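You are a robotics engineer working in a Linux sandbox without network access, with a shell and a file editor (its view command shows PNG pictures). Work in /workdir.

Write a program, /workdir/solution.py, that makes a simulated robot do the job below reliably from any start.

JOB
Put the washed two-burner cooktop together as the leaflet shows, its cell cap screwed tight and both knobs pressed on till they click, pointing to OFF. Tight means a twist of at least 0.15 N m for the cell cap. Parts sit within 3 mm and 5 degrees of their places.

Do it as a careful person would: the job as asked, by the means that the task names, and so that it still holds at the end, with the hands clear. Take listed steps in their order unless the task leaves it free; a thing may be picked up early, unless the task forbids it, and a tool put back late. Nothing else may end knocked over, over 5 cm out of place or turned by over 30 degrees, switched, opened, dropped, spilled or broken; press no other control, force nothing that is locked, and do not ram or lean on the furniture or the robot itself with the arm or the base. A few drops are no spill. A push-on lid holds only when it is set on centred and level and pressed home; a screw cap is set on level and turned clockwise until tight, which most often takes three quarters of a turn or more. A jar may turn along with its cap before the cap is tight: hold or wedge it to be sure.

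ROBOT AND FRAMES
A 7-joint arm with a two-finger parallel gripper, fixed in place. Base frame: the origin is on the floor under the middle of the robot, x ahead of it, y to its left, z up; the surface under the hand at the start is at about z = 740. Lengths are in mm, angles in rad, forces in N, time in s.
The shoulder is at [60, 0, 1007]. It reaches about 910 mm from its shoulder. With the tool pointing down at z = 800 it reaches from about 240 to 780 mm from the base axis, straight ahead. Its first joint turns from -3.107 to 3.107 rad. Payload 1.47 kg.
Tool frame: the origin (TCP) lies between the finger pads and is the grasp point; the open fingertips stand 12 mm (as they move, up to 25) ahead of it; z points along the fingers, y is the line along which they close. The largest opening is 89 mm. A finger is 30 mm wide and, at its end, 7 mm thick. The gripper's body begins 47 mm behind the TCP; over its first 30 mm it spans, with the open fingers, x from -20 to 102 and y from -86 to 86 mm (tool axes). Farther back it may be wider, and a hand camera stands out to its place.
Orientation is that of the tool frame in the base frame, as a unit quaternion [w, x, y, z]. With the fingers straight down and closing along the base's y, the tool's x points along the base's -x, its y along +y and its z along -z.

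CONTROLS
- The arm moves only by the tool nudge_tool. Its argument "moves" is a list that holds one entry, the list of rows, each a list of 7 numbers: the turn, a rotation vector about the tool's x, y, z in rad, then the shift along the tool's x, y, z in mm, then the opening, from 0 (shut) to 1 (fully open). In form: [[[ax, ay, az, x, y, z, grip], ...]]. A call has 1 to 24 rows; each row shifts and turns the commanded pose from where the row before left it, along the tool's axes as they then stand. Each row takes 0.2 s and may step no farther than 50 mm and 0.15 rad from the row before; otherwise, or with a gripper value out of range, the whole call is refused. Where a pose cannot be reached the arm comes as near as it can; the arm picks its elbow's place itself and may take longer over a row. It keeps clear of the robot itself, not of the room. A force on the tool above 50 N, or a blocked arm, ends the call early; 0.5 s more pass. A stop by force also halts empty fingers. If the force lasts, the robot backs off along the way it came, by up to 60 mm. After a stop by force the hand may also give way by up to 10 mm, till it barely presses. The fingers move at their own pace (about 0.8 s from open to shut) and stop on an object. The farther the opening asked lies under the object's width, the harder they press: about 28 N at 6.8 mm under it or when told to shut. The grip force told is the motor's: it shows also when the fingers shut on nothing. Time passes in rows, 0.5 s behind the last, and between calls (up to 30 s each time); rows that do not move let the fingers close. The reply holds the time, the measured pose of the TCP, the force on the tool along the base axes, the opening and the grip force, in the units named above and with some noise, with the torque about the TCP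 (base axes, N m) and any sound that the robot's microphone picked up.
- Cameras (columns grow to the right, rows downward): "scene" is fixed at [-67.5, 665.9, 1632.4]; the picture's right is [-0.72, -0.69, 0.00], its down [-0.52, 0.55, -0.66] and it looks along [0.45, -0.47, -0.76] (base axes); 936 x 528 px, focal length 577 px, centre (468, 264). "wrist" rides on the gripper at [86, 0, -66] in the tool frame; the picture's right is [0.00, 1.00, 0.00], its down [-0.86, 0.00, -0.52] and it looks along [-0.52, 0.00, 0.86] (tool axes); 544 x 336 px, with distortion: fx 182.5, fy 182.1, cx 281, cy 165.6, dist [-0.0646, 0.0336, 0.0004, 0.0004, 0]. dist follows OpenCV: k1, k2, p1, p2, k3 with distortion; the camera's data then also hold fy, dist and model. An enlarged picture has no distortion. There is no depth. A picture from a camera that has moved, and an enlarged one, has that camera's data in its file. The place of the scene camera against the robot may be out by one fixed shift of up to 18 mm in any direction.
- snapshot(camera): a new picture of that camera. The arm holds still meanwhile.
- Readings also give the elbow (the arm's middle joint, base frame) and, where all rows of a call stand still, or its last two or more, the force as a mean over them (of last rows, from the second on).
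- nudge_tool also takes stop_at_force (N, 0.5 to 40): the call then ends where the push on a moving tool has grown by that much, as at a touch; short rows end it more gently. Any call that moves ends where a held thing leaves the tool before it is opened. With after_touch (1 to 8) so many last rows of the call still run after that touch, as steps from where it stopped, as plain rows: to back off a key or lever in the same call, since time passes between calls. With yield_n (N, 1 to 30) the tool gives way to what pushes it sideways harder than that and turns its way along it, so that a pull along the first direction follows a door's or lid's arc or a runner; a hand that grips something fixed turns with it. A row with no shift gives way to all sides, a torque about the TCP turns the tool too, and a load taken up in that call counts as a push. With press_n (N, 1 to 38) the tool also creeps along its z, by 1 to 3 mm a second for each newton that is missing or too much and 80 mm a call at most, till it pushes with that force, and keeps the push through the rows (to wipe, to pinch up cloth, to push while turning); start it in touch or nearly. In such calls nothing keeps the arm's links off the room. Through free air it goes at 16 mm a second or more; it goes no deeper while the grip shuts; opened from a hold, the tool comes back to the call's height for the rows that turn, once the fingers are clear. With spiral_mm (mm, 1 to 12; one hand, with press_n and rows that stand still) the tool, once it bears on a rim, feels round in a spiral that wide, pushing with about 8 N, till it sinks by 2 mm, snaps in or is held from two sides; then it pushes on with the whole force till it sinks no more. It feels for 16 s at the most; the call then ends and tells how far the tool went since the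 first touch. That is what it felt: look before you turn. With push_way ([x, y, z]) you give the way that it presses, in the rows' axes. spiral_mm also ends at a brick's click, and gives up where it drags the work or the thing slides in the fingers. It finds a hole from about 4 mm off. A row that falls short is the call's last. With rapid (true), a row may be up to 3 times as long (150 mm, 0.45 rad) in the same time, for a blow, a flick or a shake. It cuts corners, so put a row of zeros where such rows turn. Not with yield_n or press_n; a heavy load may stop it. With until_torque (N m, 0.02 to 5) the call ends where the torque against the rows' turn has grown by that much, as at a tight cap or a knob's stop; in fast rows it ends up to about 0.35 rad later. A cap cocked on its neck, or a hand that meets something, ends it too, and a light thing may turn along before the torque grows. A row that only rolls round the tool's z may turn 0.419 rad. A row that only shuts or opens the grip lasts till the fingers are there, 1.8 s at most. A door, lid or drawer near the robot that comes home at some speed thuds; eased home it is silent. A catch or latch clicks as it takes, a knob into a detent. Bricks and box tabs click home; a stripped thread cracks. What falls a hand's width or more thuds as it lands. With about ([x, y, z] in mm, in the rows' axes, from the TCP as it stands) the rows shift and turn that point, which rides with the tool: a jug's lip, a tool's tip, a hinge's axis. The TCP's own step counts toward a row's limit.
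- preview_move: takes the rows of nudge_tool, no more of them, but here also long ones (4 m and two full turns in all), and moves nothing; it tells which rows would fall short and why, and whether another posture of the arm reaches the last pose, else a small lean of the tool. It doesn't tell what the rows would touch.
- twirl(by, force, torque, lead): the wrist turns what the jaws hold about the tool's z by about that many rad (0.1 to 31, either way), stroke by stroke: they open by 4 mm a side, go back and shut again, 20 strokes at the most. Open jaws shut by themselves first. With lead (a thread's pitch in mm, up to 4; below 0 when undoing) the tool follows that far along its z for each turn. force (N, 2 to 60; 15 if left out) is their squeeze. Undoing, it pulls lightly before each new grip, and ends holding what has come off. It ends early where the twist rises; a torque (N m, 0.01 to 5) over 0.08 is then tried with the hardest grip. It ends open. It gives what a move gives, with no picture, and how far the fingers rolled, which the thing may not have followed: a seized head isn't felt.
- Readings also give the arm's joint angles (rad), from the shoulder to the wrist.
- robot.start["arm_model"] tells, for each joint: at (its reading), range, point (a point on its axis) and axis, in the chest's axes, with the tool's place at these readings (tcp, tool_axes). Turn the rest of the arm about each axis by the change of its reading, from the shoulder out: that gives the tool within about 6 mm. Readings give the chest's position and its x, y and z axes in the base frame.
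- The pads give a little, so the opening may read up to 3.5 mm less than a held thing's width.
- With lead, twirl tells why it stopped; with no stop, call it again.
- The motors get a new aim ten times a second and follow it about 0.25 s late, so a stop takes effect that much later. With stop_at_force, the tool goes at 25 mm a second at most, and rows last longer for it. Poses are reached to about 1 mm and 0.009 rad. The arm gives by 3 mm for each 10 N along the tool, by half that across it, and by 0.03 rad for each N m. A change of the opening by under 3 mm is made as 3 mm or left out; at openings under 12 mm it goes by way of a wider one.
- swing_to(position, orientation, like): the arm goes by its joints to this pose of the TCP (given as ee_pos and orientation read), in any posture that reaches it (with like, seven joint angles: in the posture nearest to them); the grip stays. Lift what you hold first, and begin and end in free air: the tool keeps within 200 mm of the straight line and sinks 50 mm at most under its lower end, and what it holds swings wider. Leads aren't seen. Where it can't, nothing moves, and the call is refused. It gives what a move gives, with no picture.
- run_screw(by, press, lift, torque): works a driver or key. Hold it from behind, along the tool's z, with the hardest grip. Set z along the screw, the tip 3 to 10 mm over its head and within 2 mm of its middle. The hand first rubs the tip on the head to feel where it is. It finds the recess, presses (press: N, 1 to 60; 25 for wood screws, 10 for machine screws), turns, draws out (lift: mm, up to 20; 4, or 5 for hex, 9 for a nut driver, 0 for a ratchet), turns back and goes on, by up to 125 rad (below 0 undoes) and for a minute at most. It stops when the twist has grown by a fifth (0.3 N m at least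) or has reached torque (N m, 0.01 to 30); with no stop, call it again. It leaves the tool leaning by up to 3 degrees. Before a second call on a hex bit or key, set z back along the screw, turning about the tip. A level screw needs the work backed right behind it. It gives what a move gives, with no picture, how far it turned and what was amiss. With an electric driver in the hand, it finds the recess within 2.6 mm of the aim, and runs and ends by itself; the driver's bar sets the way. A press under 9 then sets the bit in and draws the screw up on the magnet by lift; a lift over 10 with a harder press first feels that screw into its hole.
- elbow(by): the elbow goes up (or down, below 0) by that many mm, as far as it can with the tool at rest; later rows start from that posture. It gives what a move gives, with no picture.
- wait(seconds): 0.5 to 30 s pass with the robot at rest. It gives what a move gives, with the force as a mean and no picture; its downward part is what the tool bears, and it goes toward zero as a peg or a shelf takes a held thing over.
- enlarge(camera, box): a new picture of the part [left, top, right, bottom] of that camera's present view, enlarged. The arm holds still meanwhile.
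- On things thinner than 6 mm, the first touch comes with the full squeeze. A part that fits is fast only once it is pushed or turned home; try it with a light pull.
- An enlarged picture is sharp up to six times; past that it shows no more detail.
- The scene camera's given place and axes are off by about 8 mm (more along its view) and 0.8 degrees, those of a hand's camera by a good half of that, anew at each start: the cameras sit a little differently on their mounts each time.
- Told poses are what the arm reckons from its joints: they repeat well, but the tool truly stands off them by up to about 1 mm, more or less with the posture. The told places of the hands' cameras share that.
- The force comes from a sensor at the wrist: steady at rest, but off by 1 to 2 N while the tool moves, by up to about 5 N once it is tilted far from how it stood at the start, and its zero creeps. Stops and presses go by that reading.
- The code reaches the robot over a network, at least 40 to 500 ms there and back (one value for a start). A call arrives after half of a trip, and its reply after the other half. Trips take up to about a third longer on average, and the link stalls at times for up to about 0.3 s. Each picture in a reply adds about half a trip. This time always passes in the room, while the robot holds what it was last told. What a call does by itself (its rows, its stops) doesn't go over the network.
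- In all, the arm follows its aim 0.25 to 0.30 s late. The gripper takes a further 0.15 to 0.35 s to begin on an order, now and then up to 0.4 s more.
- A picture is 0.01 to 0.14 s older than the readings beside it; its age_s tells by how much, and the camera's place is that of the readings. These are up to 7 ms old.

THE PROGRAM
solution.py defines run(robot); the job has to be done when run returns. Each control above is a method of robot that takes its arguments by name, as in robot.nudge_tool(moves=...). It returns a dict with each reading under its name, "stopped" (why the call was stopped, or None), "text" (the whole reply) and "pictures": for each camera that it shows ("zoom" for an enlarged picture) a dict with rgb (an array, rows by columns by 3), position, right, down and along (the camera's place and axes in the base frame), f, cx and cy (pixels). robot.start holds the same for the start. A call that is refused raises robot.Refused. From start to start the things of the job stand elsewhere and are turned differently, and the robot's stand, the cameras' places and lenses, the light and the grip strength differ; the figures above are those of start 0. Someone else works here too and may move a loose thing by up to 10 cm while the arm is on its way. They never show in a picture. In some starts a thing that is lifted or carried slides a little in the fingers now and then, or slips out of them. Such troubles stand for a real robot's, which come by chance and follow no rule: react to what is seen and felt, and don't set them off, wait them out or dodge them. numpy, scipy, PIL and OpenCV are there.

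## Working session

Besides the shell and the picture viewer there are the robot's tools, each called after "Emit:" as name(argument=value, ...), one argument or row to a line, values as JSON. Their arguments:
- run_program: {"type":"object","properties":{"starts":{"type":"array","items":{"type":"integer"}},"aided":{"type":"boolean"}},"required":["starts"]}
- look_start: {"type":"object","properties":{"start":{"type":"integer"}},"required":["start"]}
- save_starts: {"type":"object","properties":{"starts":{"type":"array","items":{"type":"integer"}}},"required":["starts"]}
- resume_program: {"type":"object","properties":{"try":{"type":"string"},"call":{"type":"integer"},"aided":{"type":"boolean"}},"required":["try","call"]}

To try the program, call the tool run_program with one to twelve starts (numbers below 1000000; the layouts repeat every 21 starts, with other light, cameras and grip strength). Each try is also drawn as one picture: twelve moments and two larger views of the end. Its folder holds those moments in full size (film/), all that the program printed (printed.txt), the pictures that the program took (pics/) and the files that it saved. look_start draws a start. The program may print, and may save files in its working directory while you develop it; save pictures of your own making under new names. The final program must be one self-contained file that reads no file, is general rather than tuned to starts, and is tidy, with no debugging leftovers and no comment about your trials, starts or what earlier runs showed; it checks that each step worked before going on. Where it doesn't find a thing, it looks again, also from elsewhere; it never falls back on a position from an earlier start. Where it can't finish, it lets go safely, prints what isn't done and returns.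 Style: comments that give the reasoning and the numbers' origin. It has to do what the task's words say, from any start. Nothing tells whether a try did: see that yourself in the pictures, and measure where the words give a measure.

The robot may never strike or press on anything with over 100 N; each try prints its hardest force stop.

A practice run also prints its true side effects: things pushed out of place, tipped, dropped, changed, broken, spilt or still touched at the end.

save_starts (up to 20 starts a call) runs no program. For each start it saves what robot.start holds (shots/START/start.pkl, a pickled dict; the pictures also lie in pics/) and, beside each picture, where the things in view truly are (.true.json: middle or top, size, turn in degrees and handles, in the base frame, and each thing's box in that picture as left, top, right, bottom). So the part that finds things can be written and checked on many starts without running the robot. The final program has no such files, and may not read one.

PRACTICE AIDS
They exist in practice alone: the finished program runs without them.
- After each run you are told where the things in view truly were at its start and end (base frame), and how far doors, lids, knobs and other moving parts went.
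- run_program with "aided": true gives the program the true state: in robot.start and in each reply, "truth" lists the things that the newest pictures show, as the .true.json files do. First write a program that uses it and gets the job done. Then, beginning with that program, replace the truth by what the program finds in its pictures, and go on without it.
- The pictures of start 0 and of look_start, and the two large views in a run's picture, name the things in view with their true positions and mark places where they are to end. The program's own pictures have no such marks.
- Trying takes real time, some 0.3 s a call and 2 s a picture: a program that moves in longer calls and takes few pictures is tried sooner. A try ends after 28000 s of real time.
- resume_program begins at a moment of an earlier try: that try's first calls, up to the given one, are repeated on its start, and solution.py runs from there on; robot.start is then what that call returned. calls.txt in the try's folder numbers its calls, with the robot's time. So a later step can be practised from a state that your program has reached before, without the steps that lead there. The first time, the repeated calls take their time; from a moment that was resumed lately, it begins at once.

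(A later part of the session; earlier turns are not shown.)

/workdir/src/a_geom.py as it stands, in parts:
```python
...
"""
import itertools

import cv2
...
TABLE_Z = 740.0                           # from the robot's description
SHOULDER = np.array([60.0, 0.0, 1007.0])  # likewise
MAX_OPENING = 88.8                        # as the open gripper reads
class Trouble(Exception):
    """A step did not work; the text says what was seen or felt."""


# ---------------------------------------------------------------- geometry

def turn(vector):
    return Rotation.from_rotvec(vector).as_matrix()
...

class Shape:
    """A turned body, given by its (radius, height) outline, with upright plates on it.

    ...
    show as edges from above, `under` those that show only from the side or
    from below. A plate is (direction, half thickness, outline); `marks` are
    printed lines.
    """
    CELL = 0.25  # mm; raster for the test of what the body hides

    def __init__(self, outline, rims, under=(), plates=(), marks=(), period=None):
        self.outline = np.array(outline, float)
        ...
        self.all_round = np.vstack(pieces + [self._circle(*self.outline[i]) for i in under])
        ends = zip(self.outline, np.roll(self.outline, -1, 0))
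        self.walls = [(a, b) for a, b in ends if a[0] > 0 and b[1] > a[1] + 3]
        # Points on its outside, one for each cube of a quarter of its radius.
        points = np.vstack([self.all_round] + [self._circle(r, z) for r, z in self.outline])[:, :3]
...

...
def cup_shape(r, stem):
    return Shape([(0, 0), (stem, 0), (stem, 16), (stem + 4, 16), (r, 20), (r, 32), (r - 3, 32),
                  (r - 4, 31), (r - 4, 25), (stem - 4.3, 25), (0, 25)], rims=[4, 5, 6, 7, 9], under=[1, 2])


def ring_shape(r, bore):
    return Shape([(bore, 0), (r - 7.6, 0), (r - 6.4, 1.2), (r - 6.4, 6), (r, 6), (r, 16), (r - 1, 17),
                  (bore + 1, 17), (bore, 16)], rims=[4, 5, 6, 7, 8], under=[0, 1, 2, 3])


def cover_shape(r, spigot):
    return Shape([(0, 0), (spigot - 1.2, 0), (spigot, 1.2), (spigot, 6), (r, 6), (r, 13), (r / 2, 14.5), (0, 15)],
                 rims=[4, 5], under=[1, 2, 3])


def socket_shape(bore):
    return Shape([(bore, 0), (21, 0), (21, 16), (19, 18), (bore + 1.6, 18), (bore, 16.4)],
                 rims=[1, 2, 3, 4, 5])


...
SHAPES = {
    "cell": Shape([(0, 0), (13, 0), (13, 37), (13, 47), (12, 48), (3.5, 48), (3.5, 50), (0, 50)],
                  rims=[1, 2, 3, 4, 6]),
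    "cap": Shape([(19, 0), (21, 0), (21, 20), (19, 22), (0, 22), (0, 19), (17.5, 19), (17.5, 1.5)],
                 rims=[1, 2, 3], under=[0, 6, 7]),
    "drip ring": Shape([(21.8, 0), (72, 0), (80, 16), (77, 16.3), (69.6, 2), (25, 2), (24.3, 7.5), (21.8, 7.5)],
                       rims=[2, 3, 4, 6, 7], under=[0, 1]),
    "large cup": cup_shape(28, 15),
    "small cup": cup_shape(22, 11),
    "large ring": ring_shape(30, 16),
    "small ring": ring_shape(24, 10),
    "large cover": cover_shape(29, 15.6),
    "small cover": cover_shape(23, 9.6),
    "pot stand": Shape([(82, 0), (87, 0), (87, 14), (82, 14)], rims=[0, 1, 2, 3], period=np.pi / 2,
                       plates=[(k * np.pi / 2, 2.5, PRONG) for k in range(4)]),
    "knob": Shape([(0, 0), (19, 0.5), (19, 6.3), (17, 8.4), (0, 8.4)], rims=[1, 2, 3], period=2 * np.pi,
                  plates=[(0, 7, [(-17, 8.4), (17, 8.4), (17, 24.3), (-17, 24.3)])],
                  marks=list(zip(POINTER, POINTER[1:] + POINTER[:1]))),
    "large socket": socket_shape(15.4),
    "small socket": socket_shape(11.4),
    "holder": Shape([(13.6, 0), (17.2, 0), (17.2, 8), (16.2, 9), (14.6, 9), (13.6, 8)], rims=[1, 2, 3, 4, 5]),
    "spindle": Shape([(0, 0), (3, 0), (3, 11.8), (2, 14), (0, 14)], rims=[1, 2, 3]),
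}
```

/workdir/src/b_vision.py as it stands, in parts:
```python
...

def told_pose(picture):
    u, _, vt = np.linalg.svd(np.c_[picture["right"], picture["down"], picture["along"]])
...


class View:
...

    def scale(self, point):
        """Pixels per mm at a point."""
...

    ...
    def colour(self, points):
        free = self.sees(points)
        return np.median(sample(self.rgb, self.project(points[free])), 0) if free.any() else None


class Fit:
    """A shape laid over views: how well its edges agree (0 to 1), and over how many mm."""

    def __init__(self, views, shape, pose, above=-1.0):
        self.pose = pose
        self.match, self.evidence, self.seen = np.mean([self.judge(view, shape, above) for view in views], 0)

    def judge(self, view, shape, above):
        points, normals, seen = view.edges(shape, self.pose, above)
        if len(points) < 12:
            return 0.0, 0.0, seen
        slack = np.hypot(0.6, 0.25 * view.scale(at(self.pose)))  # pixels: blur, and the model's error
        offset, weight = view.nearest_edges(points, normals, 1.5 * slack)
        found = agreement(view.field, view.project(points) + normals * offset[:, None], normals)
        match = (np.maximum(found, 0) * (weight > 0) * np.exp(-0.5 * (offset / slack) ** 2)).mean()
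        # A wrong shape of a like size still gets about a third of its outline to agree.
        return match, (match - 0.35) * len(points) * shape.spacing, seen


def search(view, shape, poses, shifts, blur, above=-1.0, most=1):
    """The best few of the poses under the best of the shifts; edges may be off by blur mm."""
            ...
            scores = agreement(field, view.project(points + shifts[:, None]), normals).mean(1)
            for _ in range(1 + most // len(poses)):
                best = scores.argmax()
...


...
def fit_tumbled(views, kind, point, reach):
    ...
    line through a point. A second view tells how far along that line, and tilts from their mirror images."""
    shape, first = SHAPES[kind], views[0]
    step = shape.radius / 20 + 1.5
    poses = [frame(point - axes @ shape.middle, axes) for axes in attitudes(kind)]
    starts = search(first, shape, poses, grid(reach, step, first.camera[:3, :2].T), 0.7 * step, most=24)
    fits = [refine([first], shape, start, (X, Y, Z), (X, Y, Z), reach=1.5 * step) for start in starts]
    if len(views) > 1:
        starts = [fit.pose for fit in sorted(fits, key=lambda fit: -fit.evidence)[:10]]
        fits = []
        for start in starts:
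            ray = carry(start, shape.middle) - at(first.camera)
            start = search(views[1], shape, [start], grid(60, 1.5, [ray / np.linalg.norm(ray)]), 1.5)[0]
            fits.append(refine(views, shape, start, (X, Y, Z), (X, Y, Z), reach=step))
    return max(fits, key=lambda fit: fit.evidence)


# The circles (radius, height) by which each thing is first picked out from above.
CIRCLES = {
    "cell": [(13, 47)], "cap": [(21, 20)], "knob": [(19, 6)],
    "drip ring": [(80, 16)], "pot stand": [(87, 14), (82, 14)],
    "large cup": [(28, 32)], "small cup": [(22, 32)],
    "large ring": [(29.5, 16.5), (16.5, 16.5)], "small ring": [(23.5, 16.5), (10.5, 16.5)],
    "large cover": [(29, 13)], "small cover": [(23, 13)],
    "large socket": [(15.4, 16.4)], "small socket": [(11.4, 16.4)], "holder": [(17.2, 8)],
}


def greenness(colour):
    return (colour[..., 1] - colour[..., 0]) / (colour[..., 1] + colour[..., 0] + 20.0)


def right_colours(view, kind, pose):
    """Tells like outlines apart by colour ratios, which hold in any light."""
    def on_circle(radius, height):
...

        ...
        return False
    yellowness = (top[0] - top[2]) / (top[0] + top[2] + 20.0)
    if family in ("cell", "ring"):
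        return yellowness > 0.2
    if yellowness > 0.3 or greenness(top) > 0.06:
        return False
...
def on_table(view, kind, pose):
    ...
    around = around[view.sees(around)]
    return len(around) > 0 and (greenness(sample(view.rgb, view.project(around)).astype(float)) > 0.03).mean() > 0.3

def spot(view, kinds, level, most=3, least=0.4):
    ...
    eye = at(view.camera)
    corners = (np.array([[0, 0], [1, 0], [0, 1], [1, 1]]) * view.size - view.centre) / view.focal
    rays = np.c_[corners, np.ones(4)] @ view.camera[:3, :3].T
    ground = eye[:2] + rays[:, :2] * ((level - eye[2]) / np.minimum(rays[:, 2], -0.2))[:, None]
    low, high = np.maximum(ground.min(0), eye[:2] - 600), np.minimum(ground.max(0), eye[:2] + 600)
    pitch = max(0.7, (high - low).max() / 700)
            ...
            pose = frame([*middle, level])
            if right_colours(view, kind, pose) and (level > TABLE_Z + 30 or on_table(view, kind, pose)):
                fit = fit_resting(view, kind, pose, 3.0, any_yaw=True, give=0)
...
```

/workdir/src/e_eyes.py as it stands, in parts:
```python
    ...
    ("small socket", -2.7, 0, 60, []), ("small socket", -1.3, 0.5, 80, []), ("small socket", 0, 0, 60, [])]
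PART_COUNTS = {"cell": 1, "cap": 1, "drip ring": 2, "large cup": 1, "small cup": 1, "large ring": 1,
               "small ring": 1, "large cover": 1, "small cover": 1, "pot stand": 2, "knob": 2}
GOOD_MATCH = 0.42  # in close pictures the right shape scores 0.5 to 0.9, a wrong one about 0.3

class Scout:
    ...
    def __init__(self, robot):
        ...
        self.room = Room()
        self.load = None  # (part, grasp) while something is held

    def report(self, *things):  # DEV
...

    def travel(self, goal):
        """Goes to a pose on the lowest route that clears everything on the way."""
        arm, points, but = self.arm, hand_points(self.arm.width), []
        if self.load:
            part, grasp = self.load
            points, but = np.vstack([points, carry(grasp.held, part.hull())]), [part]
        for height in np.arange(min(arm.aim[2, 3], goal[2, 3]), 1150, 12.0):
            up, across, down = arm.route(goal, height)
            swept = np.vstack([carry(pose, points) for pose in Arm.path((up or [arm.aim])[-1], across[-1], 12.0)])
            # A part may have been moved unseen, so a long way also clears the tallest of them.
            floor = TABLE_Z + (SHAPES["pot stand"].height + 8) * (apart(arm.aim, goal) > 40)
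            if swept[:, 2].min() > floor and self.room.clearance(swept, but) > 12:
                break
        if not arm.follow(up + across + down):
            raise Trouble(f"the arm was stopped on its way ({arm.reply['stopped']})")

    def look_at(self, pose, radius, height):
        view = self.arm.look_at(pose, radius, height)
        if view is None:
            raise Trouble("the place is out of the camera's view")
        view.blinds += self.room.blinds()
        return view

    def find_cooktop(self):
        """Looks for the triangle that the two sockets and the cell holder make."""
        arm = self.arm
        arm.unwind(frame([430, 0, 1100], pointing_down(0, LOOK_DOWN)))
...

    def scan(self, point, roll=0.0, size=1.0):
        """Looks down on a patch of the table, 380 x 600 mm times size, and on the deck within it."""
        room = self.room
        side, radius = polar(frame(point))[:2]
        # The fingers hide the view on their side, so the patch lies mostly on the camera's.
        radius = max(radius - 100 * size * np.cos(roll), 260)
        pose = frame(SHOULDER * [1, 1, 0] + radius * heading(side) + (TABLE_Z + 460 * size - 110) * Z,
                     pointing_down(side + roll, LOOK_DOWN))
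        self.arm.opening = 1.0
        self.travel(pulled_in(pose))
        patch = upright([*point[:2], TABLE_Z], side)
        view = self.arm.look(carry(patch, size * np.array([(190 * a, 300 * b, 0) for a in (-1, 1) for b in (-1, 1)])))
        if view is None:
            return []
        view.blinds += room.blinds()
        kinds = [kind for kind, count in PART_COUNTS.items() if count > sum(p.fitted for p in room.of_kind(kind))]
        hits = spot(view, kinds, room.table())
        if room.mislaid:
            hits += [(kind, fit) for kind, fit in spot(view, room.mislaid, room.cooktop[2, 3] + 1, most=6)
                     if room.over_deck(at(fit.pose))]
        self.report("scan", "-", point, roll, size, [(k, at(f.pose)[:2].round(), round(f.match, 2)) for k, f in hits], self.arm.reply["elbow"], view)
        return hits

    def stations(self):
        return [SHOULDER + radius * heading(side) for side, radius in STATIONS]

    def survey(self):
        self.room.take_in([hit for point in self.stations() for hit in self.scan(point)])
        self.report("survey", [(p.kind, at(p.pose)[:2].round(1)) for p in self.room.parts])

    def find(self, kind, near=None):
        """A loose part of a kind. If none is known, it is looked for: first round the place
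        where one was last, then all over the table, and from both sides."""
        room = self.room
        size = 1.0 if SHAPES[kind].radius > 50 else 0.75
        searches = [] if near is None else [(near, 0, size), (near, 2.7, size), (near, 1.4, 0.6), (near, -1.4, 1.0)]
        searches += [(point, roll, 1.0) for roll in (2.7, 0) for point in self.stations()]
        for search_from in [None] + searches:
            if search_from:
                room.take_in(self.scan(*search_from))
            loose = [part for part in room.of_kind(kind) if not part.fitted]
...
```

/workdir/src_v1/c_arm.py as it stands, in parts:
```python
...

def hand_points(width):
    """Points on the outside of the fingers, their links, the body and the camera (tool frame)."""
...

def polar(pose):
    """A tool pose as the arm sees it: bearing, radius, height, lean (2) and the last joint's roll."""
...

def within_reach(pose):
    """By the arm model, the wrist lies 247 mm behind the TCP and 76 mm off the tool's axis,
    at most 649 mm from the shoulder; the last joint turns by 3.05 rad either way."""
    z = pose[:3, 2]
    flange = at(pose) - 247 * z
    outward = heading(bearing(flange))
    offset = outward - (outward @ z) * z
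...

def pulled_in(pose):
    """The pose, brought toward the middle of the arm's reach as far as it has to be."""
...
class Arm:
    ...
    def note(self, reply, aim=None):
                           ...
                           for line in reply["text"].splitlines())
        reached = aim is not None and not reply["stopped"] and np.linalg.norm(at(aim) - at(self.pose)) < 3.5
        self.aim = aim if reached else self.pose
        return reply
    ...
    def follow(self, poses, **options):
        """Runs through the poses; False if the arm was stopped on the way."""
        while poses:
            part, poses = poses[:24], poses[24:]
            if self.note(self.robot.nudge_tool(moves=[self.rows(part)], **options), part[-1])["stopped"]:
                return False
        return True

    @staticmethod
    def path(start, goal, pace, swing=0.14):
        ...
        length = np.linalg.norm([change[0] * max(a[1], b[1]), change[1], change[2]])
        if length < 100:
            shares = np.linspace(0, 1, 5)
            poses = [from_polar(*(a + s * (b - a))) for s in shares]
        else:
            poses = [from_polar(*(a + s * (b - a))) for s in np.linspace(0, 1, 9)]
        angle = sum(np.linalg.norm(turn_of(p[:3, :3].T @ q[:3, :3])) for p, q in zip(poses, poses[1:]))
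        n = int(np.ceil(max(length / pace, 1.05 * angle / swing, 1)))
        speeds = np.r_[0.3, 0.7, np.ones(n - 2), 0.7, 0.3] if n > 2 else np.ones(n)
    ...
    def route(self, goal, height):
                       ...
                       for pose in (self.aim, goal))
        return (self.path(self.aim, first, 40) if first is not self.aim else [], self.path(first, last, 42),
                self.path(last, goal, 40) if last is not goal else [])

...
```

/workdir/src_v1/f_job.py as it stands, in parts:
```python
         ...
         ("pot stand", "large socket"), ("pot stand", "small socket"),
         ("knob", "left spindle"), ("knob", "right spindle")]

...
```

```bash
cd /workdir && python3 - <<'E'
# ---------------- shapes: paint
s=open('src/a_geom.py').read()
s=s.replace('''    from below. A plate is (direction, half thickness, outline); `marks` are
    printed lines.
    """''','''    from below. A plate is (direction, half thickness, outline); `marks` are
    printed lines. `paint` gives its colours, each from a height upward.
    """''')
s=s.replace("def __init__(self, outline, rims, under=(), plates=(), marks=(), period=None):","def __init__(self, outline, paint, rims, under=(), plates=(), marks=(), period=None):")
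s=s.replace('''        ends = zip(self.outline, np.roll(self.outline, -1, 0))
        self.walls = [(a, b) for a, b in ends if a[0] > 0 and b[1] > a[1] + 3]
''','''        sides = list(zip(self.outline, np.roll(self.outline, -1, 0)))
        self.walls = [(a, b) for a, b in sides if a[0] > 0 and b[1] > a[1] + 3]
        self.faces = np.vstack([self._circle(*(a + b) / 2)[::4, :3] for a, b in sides if np.linalg.norm(b - a) > 4])
        self.paint = np.array([paint[max(z for z in paint if z <= point[2])] for point in self.faces])
''')
s=s.replace('''class Shape:''','''BLACK, STEEL, YELLOW, BLUE = range(4)


class Shape:''')
s=s.replace("(stem - 4.3, 25), (0, 25)], rims=[4, 5, 6, 7, 9], under=[1, 2])","(stem - 4.3, 25), (0, 25)],\n                 {0: STEEL}, rims=[4, 5, 6, 7, 9], under=[1, 2])")
s=s.replace("(bore, 16)], rims=[4, 5, 6, 7, 8]","(bore, 16)], {0: YELLOW}, rims=[4, 5, 6, 7, 8]")
s=s.replace("                 rims=[4, 5], under","                 {0: BLACK}, rims=[4, 5], under")
s=s.replace("(bore, 16.4)],\n                 rims","(bore, 16.4)],\n                 {0: STEEL}, rims")
s=s.replace("(0, 50)],\n                  rims","(0, 50)],\n                  {0: BLUE, 37: YELLOW}, rims")
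s=s.replace("(17.5, 1.5)],\n                 rims","(17.5, 1.5)],\n                 {0: BLACK}, rims")
s=s.replace("(21.8, 7.5)],\n                       rims","(21.8, 7.5)],\n                       {0: STEEL}, rims")
s=s.replace("(82, 14)], rims=[0, 1, 2, 3], period=np.pi / 2,\n                       plates=[(k * np.pi / 2, 2.5, PRONG) for k in range(4)])","(82, 14)], {0: BLACK}, rims=[0, 1, 2, 3],\n                       plates=[(k * np.pi / 2, 2.5, PRONG) for k in range(4)], period=np.pi / 2)")
s=s.replace("(0, 8.4)], rims=[1, 2, 3], period=2 * np.pi,\n                  plates=[(0, 7, [(-17, 8.4), (17, 8.4), (17, 24.3), (-17, 24.3)])],","(0, 8.4)], {0: BLACK}, rims=[1, 2, 3],\n                  plates=[(0, 7, [(-17, 8.4), (17, 8.4), (17, 24.3), (-17, 24.3)])], period=2 * np.pi,")
s=s.replace("(13.6, 8)], rims=[1, 2, 3, 4, 5])","(13.6, 8)],\n                    {0: BLACK}, rims=[1, 2, 3, 4, 5])")
s=s.replace("(0, 14)], rims=[1, 2, 3]),","(0, 14)], {0: YELLOW}, rims=[1, 2, 3]),")
s=s.replace("import itertools\n","import functools\nimport itertools\n")
open('src/a_geom.py','w').write(s)

# ---------------- vision
s=open('src/b_vision.py').read()
s=s.replace('''def told_pose(picture):''','''def excess(colour, a, b):
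    """By what share one channel outweighs another; such ratios hold in any light."""
    colour = np.asarray(colour, np.float32)
    return (colour[..., a] - colour[..., b]) / (colour[..., a] + colour[..., b] + 20)


def told_pose(picture):''')
s=s.replace('''        return np.median(sample(self.rgb, self.project(points[free])), 0) if free.any() else None
''','''        return np.median(sample(self.rgb, self.project(points[free])), 0) if free.any() else None

    @functools.cached_property
    def paints(self):
        """Per pixel: could it be BLACK, STEEL, YELLOW, BLUE? The green top is none of them."""
        rgb = cv2.GaussianBlur(self.rgb.astype(np.float32), (0, 0), 1.0)
        blue = excess(rgb, 2, 1) > 0.06
        yellow = (excess(rgb, 0, 2) > 0.25) & (excess(rgb, 0, 1) < 0.25)
        plain = ~blue & ~yellow & (np.abs(excess(rgb, 1, 0) + 0.05) < 0.09)
        brightness = rgb.sum(2) / np.percentile(rgb.sum(2), 70)
        return np.dstack([plain & (brightness < 0.7), plain & (brightness > 0.35), yellow, blue]).astype(np.float32)

    def painted(self, shape, pose, shifts=np.zeros((1, 3))):
        """For each shift, the share of a shape's faces in view that show its colours."""
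        shown = ~shape.hides(shape.faces, carry(np.linalg.inv(pose), at(self.camera)))
        shown &= self.sees(carry(pose, shape.faces))
        if not shown.any():
            return np.zeros(len(shifts))
        paints = sample(self.paints, self.project(carry(pose, shape.faces[shown]) + shifts[:, None]))
        return paints[:, np.arange(shown.sum()), shape.paint[shown]].mean(1)
''')
s=s.replace('''def search(view, shape, poses, shifts, blur, above=-1.0, most=1):''','''def search(view, shape, poses, shifts, blur, above=-1.0, most=1, by_paint=False):''')
s=s.replace('''            for _ in range(1 + most // len(poses)):''','''            if by_paint:
                scores *= view.painted(shape, pose, shifts) ** 2
            for _ in range(1 + most // len(poses)):''')
a=s.index("    shape, first = SHAPES[kind], views[0]"); b=s.index("# The circles (radius")
s=s[:a]+'''    shape, first = SHAPES[kind], views[0]
    step = shape.radius / 20 + 1.5

    def free_fit(seen_in, start):
        fit = refine(seen_in, shape, start, (X, Y, Z), (X, Y, Z), reach=1.3 * step)
        # Seen edge-on, a disc agrees with any straight line; its colour does not.
        paint = np.mean([view.painted(shape, fit.pose) for view in seen_in])
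        fit.evidence *= paint ** 2 if fit.evidence > 0 else 1
        fit.match *= min(1.0, paint / 0.6)
        return fit

    poses = [frame(point - axes @ shape.middle, axes) for axes in attitudes(kind)]
    starts = search(first, shape, poses, grid(reach, step, first.camera[:3, :2].T), 0.7 * step, most=30, by_paint=True)
    fits = [free_fit([first], start) for start in starts]
    if len(views) > 1:
        starts, fits = [fit.pose for fit in sorted(fits, key=lambda fit: -fit.evidence)[:12]], []
        for start in starts:
            ray = carry(start, shape.middle) - at(first.camera)
            shifts = grid(60, 1.5, [ray / np.linalg.norm(ray)])
            fits.append(free_fit(views, search(views[1], shape, [start], shifts, 1.5, by_paint=True)[0]))
    return max(fits, key=lambda fit: fit.evidence)


'''+s[b:]
s=s.replace('''def greenness(colour):
    return (colour[..., 1] - colour[..., 0]) / (colour[..., 1] + colour[..., 0] + 20.0)


''','')
s=s.replace('''    """Tells like outlines apart by colour ratios, which hold in any light."""''','''    """Tells like outlines apart by the colour of their tops."""''')
s=s.replace('''    yellowness = (top[0] - top[2]) / (top[0] + top[2] + 20.0)
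    if family in ("cell", "ring"):
        return yellowness > 0.2
    if yellowness > 0.3 or greenness(top) > 0.06:''','''    if family in ("cell", "ring"):
        return excess(top, 0, 2) > 0.2
    if excess(top, 0, 2) > 0.3 or excess(top, 1, 0) > 0.06:''')
s=s.replace("(greenness(sample(view.rgb, view.project(around)).astype(float)) > 0.03).mean() > 0.3","(excess(sample(view.rgb, view.project(around)), 1, 0) > 0.03).mean() > 0.3")
s=s.replace("(level > TABLE_Z + 30 or on_table(view, kind, pose))","(kind in FIXTURES or on_table(view, kind, pose))")
s=s.replace('''    def scale(self, point):''','''    def on_level(self, uv, level):
        """Where the sight lines through pixels meet a level plane."""
        rays = np.concatenate([(uv - self.centre) / self.focal, 0 * uv[..., :1] + 1], -1) @ self.camera[:3, :3].T
        return at(self.camera) + rays * (level - self.camera[2, 3]) / np.minimum(rays[..., 2:], -0.2)

    def scale(self, point):''')
s=s.replace('''    corners = (np.array([[0, 0], [1, 0], [0, 1], [1, 1]]) * view.size - view.centre) / view.focal
    rays = np.c_[corners, np.ones(4)] @ view.camera[:3, :3].T
    ground = eye[:2] + rays[:, :2] * ((level - eye[2]) / np.minimum(rays[:, 2], -0.2))[:, None]
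''','''    ground = view.on_level(np.array([[0.0, 0], [1, 0], [0, 1], [1, 1]]) * view.size, level)[:, :2]
''')
open('src/b_vision.py','w').write(s)

# ---------------- arm
s=open('src/c_arm.py').read()
a=s.index("def hand_points(width):"); b=s.index("def polar(pose):")
s=s[:a]+'''@functools.lru_cache
def hand_points(width):
    """Points on the outside of the fingers, the body, the camera and the flange (tool frame)."""
    fingers = [(x, side * (width / 2 + y), z) for side in (1, -1) for x in np.linspace(-15, 15, 5)
               for y, z in ((0, fingertip(width)), (7, fingertip(width)), (13, -5), (28, -25), (42, -45))]
    body = [(x, y, -45) for x in (-22, 0, 22) for y in np.linspace(-86, 86, 11)]
    camera = [(x, y, z) for x, z in ((42, -45), (62, -45), (82, -45), (102, -45), (115, -75)) for y in (-25, -8, 8, 25)]
    flange = [55 * heading(a) - z * Z for a in np.arange(8) * np.pi / 4 for z in (110, 160, 210)]
    return np.array(fingers + body + camera + flange, float)


def wrist_centre(pose):
    """By the arm model, the wrist lies 247 mm behind the TCP and 76 mm off the tool's axis."""
    z = pose[:3, 2]
    flange = at(pose) - 247 * z
    outward = heading(bearing(flange))
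    offset = outward - (outward @ z) * z
    return flange - 76 * offset / np.linalg.norm(offset)


def swept(poses, points):
    """The points (tool frame) and the underside of the wrist at each of the poses."""
    underside = 55 * np.array([-Z] + [0.8 * heading(a) - 0.6 * Z for a in np.arange(6) * np.pi / 3])
    return np.array([np.vstack([carry(pose, points), wrist_centre(pose) + underside]) for pose in poses])


def lean_of(tool):
    return np.pi - tilt_of(tool)


def backed(tool, by=70.0):
    return tool @ frame(-by * Z)


'''+s[b:]
a=s.index("def within_reach(pose):"); b=s.index("def pulled_in(pose):")
s=s[:a]+'''def within_reach(pose):
    """The wrist gets at most 649 mm from the shoulder; the last joint turns by 3.05 rad either way."""
    return 125 < np.linalg.norm(wrist_centre(pose) - SHOULDER) < 641 and abs(polar(pose)[5]) < 2.9


'''+s[b:]
s=s.replace('''        """Runs through the poses; False if the arm was stopped on the way."""
        while poses:
            part, poses = poses[:24], poses[24:]
            if self.note(self.robot.nudge_tool(moves=[self.rows(part)], **options), part[-1])["stopped"]:
                return False
        return True
''','''        """Runs through the poses; False if the arm was stopped or left behind on the way."""
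        while poses:
            part, poses = poses[:24], poses[24:]
            if self.note(self.robot.nudge_tool(moves=[self.rows(part)], **options), part[-1])["stopped"]:
                return False
            if np.linalg.norm(at(part[-1]) - at(self.pose)) > 25:
                return False
            if poses and self.aim is not part[-1]:
                poses = self.path(self.aim, poses[0], 25) + poses[1:]
        return True
''')
s=s.replace('''        reached = aim is not None and not reply["stopped"] and np.linalg.norm(at(aim) - at(self.pose)) < 3.5
''','''        reached = aim is not None and not reply["stopped"] and np.linalg.norm(at(aim) - at(self.pose)) < 3.5
''')
s=s.replace('''        if length < 100:
            shares = np.linspace(0, 1, 5)
            poses = [from_polar(*(a + s * (b - a))) for s in shares]
        else:
            poses = [from_polar(*(a + s * (b - a))) for s in np.linspace(0, 1, 9)]
        angle = sum(np.linalg.norm(turn_of(p[:3, :3].T @ q[:3, :3])) for p, q in zip(poses, poses[1:]))
        n = int(np.ceil(max(length / pace, 1.05 * angle / swing, 1)))''','''        poses = [from_polar(*(a + share * (b - a))) for share in np.linspace(0, 1, 9)]
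        angle = 8 * max(np.linalg.norm(turn_of(p[:3, :3].T @ q[:3, :3])) for p, q in zip(poses, poses[1:]))
        n = int(np.ceil(max(length / pace, angle / swing, 1)))''')
open('src/c_arm.py','w').write(s)
E
cat > src/d_room.py <<'E'


# ------------------------------------------------------- what stands where

DECK_Z = TABLE_Z + 75.0
# Fixtures in the cooktop's own axes (x to the back, where OFF is), as measured in pictures.
FIXTURES = {"large socket": (15, 150, 0), "small socket": (15, -150, 0), "holder": (95, 0, 0),
            "left spindle": (-108, 40, 0), "right spindle": (-108, -40, 0)}
BODY = (np.array([-145.0, -275, -75]), np.array([145.0, 275, 0]))
# Its gas inlet, and the leaflet that leans back behind it, in two steps.
SURROUNDINGS = [(np.array([40.0, -305, -60]), np.array([130.0, -275, -15])),
                (np.array([205.0, -250, -75]), np.array([450.0, 250, 40])),
                (np.array([260.0, -250, -75]), np.array([450.0, 250, 195]))]
PART_COUNTS = {"cell": 1, "cap": 1, "drip ring": 2, "large cup": 1, "small cup": 1, "large ring": 1,
               "small ring": 1, "large cover": 1, "small cover": 1, "pot stand": 2, "knob": 2}


class Thing:
    """A part or fixture and where it was last seen."""

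    def __init__(self, kind, pose, fitted=False):
        self.kind, self.shape, self.pose, self.fitted = kind, SHAPES[kind], pose, fitted
        self.large = self.shape.radius > 50  # an open ring, within which other things can stand

    def middle(self):
        return carry(self.pose, self.shape.middle)

    def overlaps(self, other):
        small, large = sorted((self.shape.radius, other.shape.radius))
        distance = apart(self.pose, other.pose)
        within = (self.large or other.large) and distance + small < 80
        return distance < small + large - 6 and not within

    def patches(self):
        """Clusters of points whose outlines, seen from above, cover it."""
        if self.large:
            return carry(self.pose, self.shape.upper[:, :3])[:, None] + 2.5 * np.array([X, Y, -X, -Y])
        return [carry(self.pose, self.shape.skin)]


class Room:
    """The cooktop, its fixtures and the parts: all that the hand has to keep clear of."""

    def __init__(self):
        self.cooktop = None
        self.fixtures = {}
        self.parts = []
        self.first_places = []  # where the parts stood at first; all between them is table

    def set_cooktop(self, places):
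        """Lays the cooktop's axes through the seen places of its sockets and holder."""
        own = np.array([FIXTURES[name] for name in places], float)
        seen = np.array(list(places.values()))
        a, b = ((p - p.mean(0))[:, :2] @ [1, 1j] for p in (own, seen))
        axes = turn(Z * np.angle((b * a.conj()).sum()))
        self.cooktop = frame(seen.mean(0) - axes @ own.mean(0), axes)
        self.fixtures = {name: Thing(name if name in SHAPES else "spindle", self.cooktop @ frame(place), True)
                         for name, place in FIXTURES.items()}
        return np.abs(carry(self.cooktop, own) - seen)[:, :2].max()

    def things(self):
        return [*self.fixtures.values(), *self.parts]

    def of_kind(self, kind):
        return [part for part in self.parts if part.kind == kind]

    def take_in(self, hits):
        """Takes in what the first look round showed; where readings of a place differ, the best-backed wins."""
        readings = []
        for kind, fit in sorted(hits, key=lambda hit: -hit[1].evidence):
            thing = Thing(kind, fit.pose)
            if not any(thing.overlaps(other) for other in readings):
                readings.append(thing)
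                if len(self.of_kind(kind)) < PART_COUNTS[kind]:
                    self.parts.append(thing)
        self.first_places = [at(part.pose).copy() for part in self.parts]

    def table(self):
        return self.cooktop[2, 3] + BODY[0][2]

    def over_deck(self, points):
        return (np.abs(carry(np.linalg.inv(self.cooktop), points)[..., :2]) < BODY[1][:2]).all(-1)

    def over_table(self, point):
        outline = cv2.convexHull(np.float32([*self.first_places, at(self.cooktop)])[:, :2].copy())
        return cv2.pointPolygonTest(outline, (float(point[0]), float(point[1])), True) > -20

    def blinds(self):
        return [(self.cooktop, BODY[0] + 1, BODY[1] - 1)] if self.cooktop is not None else []

    def strays(self, view, kind):
        """The places in a view where a part of this kind may lie, likeliest first: there its
        colour has edges that run all ways and belong to no known thing."""
        shape, step = SHAPES[kind], 4
        uv = np.dstack(np.meshgrid(*(np.arange(0.0, n, step) + 1.5 for n in view.size)))
        deck = view.on_level(uv, self.cooktop[2, 3] + 5)
        ground = np.where(self.over_deck(deck)[..., None], deck, view.on_level(uv, self.table() + 5))
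        points = ground.reshape(-1, 3)
        back = np.linalg.inv(self.cooktop)
        in_view = view.sees(points) & ~crosses_box(carry(back, points), carry(back, at(view.camera)), *SURROUNDINGS[2])
        free = cv2.erode(in_view.reshape(uv.shape[:2]).astype(np.float32), np.ones((3, 3)))
        free = cv2.resize(free, tuple(map(int, view.size)), interpolation=cv2.INTER_NEAREST)
        for thing in self.things():
            for pixel in view.project(view.edges(thing.shape, thing.pose)[0]):
                cv2.circle(free, tuple(map(int, pixel)), int(4 * view.scale(at(thing.pose))) + 1, 0, -1)
        free *= cv2.dilate(view.paints[..., np.unique(shape.paint)].max(2), np.ones((5, 5)))
        field = view.field * (free * (np.linalg.norm(view.field, axis=2) > 0.6))[..., None]
        size = max(shape.radius, shape.height / 2) * view.scale(np.median(points, 0))
        disc = cv2.getStructuringElement(cv2.MORPH_ELLIPSE, (2 * int(1.1 * size) + 1,) * 2).astype(np.float32)
        total, one_way = (cv2.filter2D(image, -1, disc, borderType=cv2.BORDER_CONSTANT)
                          for image in (np.linalg.norm(field, axis=2), field))
        score = cv2.GaussianBlur(total - np.linalg.norm(one_way, axis=2), (0, 0), size / 3) / size
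        places = []
        while len(places) < 4 and score.max() > 1.5:
            row, col = np.unravel_index(score.argmax(), score.shape)
            cv2.circle(score, (int(col), int(row)), int(1.5 * size), 0, -1)
            level = ground[row // step, col // step, 2] + shape.height / 2
            places.append(view.on_level(np.array([col, row], float), level))
        return places


class Relief:
    """A height map of the room, and copies of it in which everything is grown sideways by a margin."""
    CELL, CORNER, SIZE = 2.0, np.array([-200, -1000]), np.array([650, 1000])

    def __init__(self, room, but=None):
        patches = [patch for thing in room.things() if thing is not but for patch in thing.patches()]
        patches += [carry(room.cooktop, np.array(list(itertools.product(*zip(*box))))) for box in [BODY, *SURROUNDINGS]]
        self.maps = {0: np.full(self.SIZE[::-1], room.table(), np.float32)}
        for patch in sorted(patches, key=lambda patch: patch[:, 2].max()):
            cv2.fillConvexPoly(self.maps[0], cv2.convexHull(self.cells(patch)), float(patch[:, 2].max()))

    def cells(self, points):
        return np.clip(np.round((points[..., :2] - self.CORNER) / self.CELL), 0, self.SIZE - 1).astype(np.int32)

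    def under(self, points, margin=0):
        """The height of the tallest thing within a margin round each point."""
        if margin not in self.maps:
            disc = cv2.getStructuringElement(cv2.MORPH_ELLIPSE, (2 * round(margin / self.CELL) + 1,) * 2)
            self.maps[margin] = cv2.dilate(self.maps[0], disc)
        cells = self.cells(points)
        return self.maps[margin][cells[..., 1], cells[..., 0]]

    def lifts(self, points, gap):
        """How far each set of points has to rise to pass everything by a gap above and 14 mm aside."""
        return (self.under(points, 14) + gap - points[..., 2]).max(-1)

    def crowding(self, points):
        """A cost that is 0 with 12 mm of room on all sides, and high where a point meets something."""
        struck = {margin: (points[..., 2] < self.under(points, margin) + 0.5).sum() for margin in (0, 2, 6, 8, 12)}
        return 0.3 * struck[0] + np.dot([30, 12, 2, 1.5, 1.5], [count > 0 for count in struck.values()])
E
python3 - <<'E'
s=open('/workdir/src/e_eyes.py').read()
a=s.index("PART_COUNTS = {"); b=s.index("GOOD_MATCH")
s=s[:a]+s[b:]
s=s.replace("        self.load = None  # (part, grasp) while something is held\n","")
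a=s.index("    def travel(self, goal):"); b=s.index("    def look_at(self, pose, radius, height):")
s=s[:a]+'''    def travel(self, goal):
        """Takes the empty hand to a pose, on the lowest level that clears everything on the way."""
        arm = self.arm
        level = Arm.path(arm.aim, goal, 12.0)
        points = swept(level, hand_points(arm.opening * MAX_OPENING))
        lifts = Relief(self.room).lifts(points, 12)
        if apart(arm.aim, goal) > 40:  # a part may have been moved unseen, so it also clears the tallest of them
            lifts = np.maximum(lifts, self.room.table() + SHAPES["pot stand"].height + 8 - points[..., 2].min(1))
        if not arm.follow(arm.route(goal, max(pose[2, 3] + lift for pose, lift in zip(level, lifts)))):
            raise Trouble(f"the arm did not get to where it was sent ({arm.reply['stopped'] or 'out of reach'})")

    def look_from(self, point, roll, distance):
        """Points the open hand at a place from above, with the camera rolled round from the outer side."""
        axes = pointing_down(bearing(point) + roll, 0.15)
        self.arm.opening = 1.0
        self.travel(pulled_in(frame(point - distance * axes[:, 2], axes)))
        self.arm.rest()

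    def straighten(self):
        """Lifts the hand clear and gives the arm its plain posture again."""
        arm = self.arm
        side, radius, height = polar(arm.aim)[:3]
        arm.move(pulled_in(shifted(arm.aim, max(0.0, 1020 - height) * Z)))
        arm.unwind(from_polar(side, np.clip(radius, 300, 420), 1060, 0, 0, 0))

'''+s[b:]
a=s.index("    def scan(self, point")
s=s[:a]+'''    def scan(self, point, roll=0.0, size=1.0):
        """Looks down on a patch of the table, 380 x 600 mm times size; None if the arm can't."""
        side, radius = polar(frame(point))[:2]
        # The fingers hide the view on their side, so the patch lies mostly on the camera's.
        radius = max(radius - 100 * size * np.cos(roll), 260)
        pose = frame(SHOULDER * [1, 1, 0] + radius * heading(side) + (TABLE_Z + 460 * size - 110) * Z,
                     pointing_down(side + roll, LOOK_DOWN))
        self.arm.opening = 1.0
        try:
            self.travel(pulled_in(pose))
        except Trouble:
            self.straighten()
            return None
        patch = upright([*point[:2], TABLE_Z], side)
        view = self.arm.look(carry(patch, size * np.array([(190 * a, 300 * b, 0) for a in (-1, 1) for b in (-1, 1)])))
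        if view is not None:
            view.blinds += self.room.blinds()
            self.report("scan", "-", point, roll, size, self.arm.reply["elbow"], view)
        return view

    def stations(self):
        return [SHOULDER + radius * heading(side) for side, radius in STATIONS]

    def survey(self):
        views = [view for view in map(self.scan, self.stations()) if view]
        self.room.take_in([hit for view in views for hit in spot(view, PART_COUNTS, self.room.table())])
        self.report("survey", [(p.kind, at(p.pose)[:2].round(1)) for p in self.room.parts])

    def locate(self, kind, point):
        """The part that lies near a point, any way up, from close pictures of two sides; or None."""
        shape, views = SHAPES[kind], []
        reach = 18 + 0.4 * shape.radius
        for roll in (1.6, -1.6, 0, 2.4, -2.4):
            try:
                self.look_from(point, roll, 100 + 1.2 * shape.radius)
                view = self.look_at(frame(point - shape.middle), shape.radius + reach, shape.height)
            except Trouble:
                self.straighten()
                continue
            if view.sees(point - shape.middle + shape.skin).mean() > 0.7:
                views.append(view)
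            if len(views) == 2:
                break
        else:
            return None
        fit = fit_tumbled(views, kind, point, reach)
        self.report("locate", kind, carry(fit.pose, shape.middle), tilt_of(fit.pose), fit.match, fit.evidence, point, views[0], fit)
        self.report("locate2", kind, views[1], fit)
        part = Thing(kind, fit.pose)
        if tilt_of(fit.pose) < 0.05:  # as level as the pictures can tell
            part.pose = upright(at(fit.pose), yaw_of(fit.pose))
        known = any(apart(part.pose, other.pose) < 8 for other in self.room.of_kind(kind))
        return part if fit.match > GOOD_MATCH and not known else None

    def look_for(self, kind, scans, view=None):
        """Scans till a part of this kind turns up that isn't known yet; False if none does."""
        room, ruled_out = self.room, []
        for view in itertools.chain([view], (self.scan(*scan) for scan in scans)):
            if view is None:
                continue
            fits = [fit for _, fit in spot(view, [kind], room.table())]
            fits += [fit_tumbled([view], kind, place, 0.6 * SHAPES[kind].radius + 6) for place in room.strays(view, kind)]
            self.report("guesses", kind, [(at(f.pose).round(), round(tilt_of(f.pose), 1), round(f.match, 2), round(f.evidence)) for f in fits])
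            for fit in sorted(fits, key=lambda fit: -fit.evidence):
                guess = Thing(kind, fit.pose)
                # One picture tells the direction well and the distance badly, so take that from the ground.
                level = room.cooktop[2, 3] if room.over_deck(guess.middle()) else room.table()
                point = view.on_level(view.project(guess.middle()), np.clip(guess.middle()[2], level + 8, level + 75))
                known = [other.middle() for other in room.parts if other.large == guess.large and not other.fitted]
                if fit.match < 0.38 or any(np.linalg.norm((point - p)[:2]) < 12 for p in ruled_out + known):
                    continue
                part = self.locate(kind, point)
                if part:
                    room.parts.append(part)
                    return True
                ruled_out.append(point)
        return False

    def take_stock(self, lost):
        """Looks again for a part that has fallen or been moved, and for any that it knocked on its way."""
        room = self.room
        room.parts.remove(lost)
        view = self.scan(lost.middle(), 0, 1.0 if lost.large else 0.75)
        missing = [lost]
        for part in room.parts:
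            if view and not part.fitted and view.sees(carry(part.pose, part.shape.skin)).mean() > 0.9:
                fit = fit_resting(view, part.kind, part.pose, 4.0)
                self.report("stock", part.kind, at(fit.pose) - at(part.pose), fit.match)
                if fit.match < GOOD_MATCH:
                    missing.append(part)
        room.parts = [part for part in room.parts if part not in missing]
        for part in missing:
            self.look_for(part.kind, [(part.middle(), roll, size) for roll, size in
                                      ((2.4, 0.9), (-1.4, 0.6), (0, 1.0), (1.4, 1.0))], view)

    def find(self, kind):
        """The loose parts of a kind. If none is known, the whole table is searched, from both sides."""
        def loose():
            return [part for part in self.room.of_kind(kind) if not part.fitted]

        points = self.stations() + [at(self.room.fixtures[name].pose) for name in ("small socket", "large socket")]
        if not loose() and not self.look_for(kind, [(point, roll) for roll in (0, 2.4) for point in points]):
            raise Missing(f"no loose {kind} was found")
        return loose()

    def measure(self, thing, reach, above=-1.0):
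        """Fits a resting thing in a close picture, and takes over its pose if the fit is good."""
        view = self.look_at(thing.pose, thing.shape.radius + reach + 3, thing.shape.height)
        fit = fit_resting(view, thing.kind, thing.pose, reach, above=above)
        self.report("measure", thing.kind, at(fit.pose), yaw_of(fit.pose), at(fit.pose) - at(thing.pose), fit.match, view, fit)
        good = fit.match > GOOD_MATCH and fit.seen > 0.25
        if good:
            thing.pose = fit.pose
        return good
'''
open('/workdir/src/e_eyes.py','w').write(s)
s=open('/workdir/src/c_arm.py').read()
s=s.replace('''        return (self.path(self.aim, first, 40) if first is not self.aim else [], self.path(first, last, 42),
                self.path(last, goal, 40) if last is not goal else [])''','''        stops = [self.aim, first, last, goal]
        return [pose for a, b in zip(stops, stops[1:]) if a is not b for pose in self.path(a, b, 40)]''')
open('/workdir/src/c_arm.py','w').write(s)
s=open('/workdir/src/a_geom.py').read()
s=s.replace('''    """A step did not work; the text says what was seen or felt."""
''','''    """A step did not work; the text says what was seen or felt."""


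class Missing(Trouble):
    """A search of the whole table found nothing, so a further attempt is of no use."""
''')
open('/workdir/src/a_geom.py','w').write(s)
E
```

```text
(no output)
```

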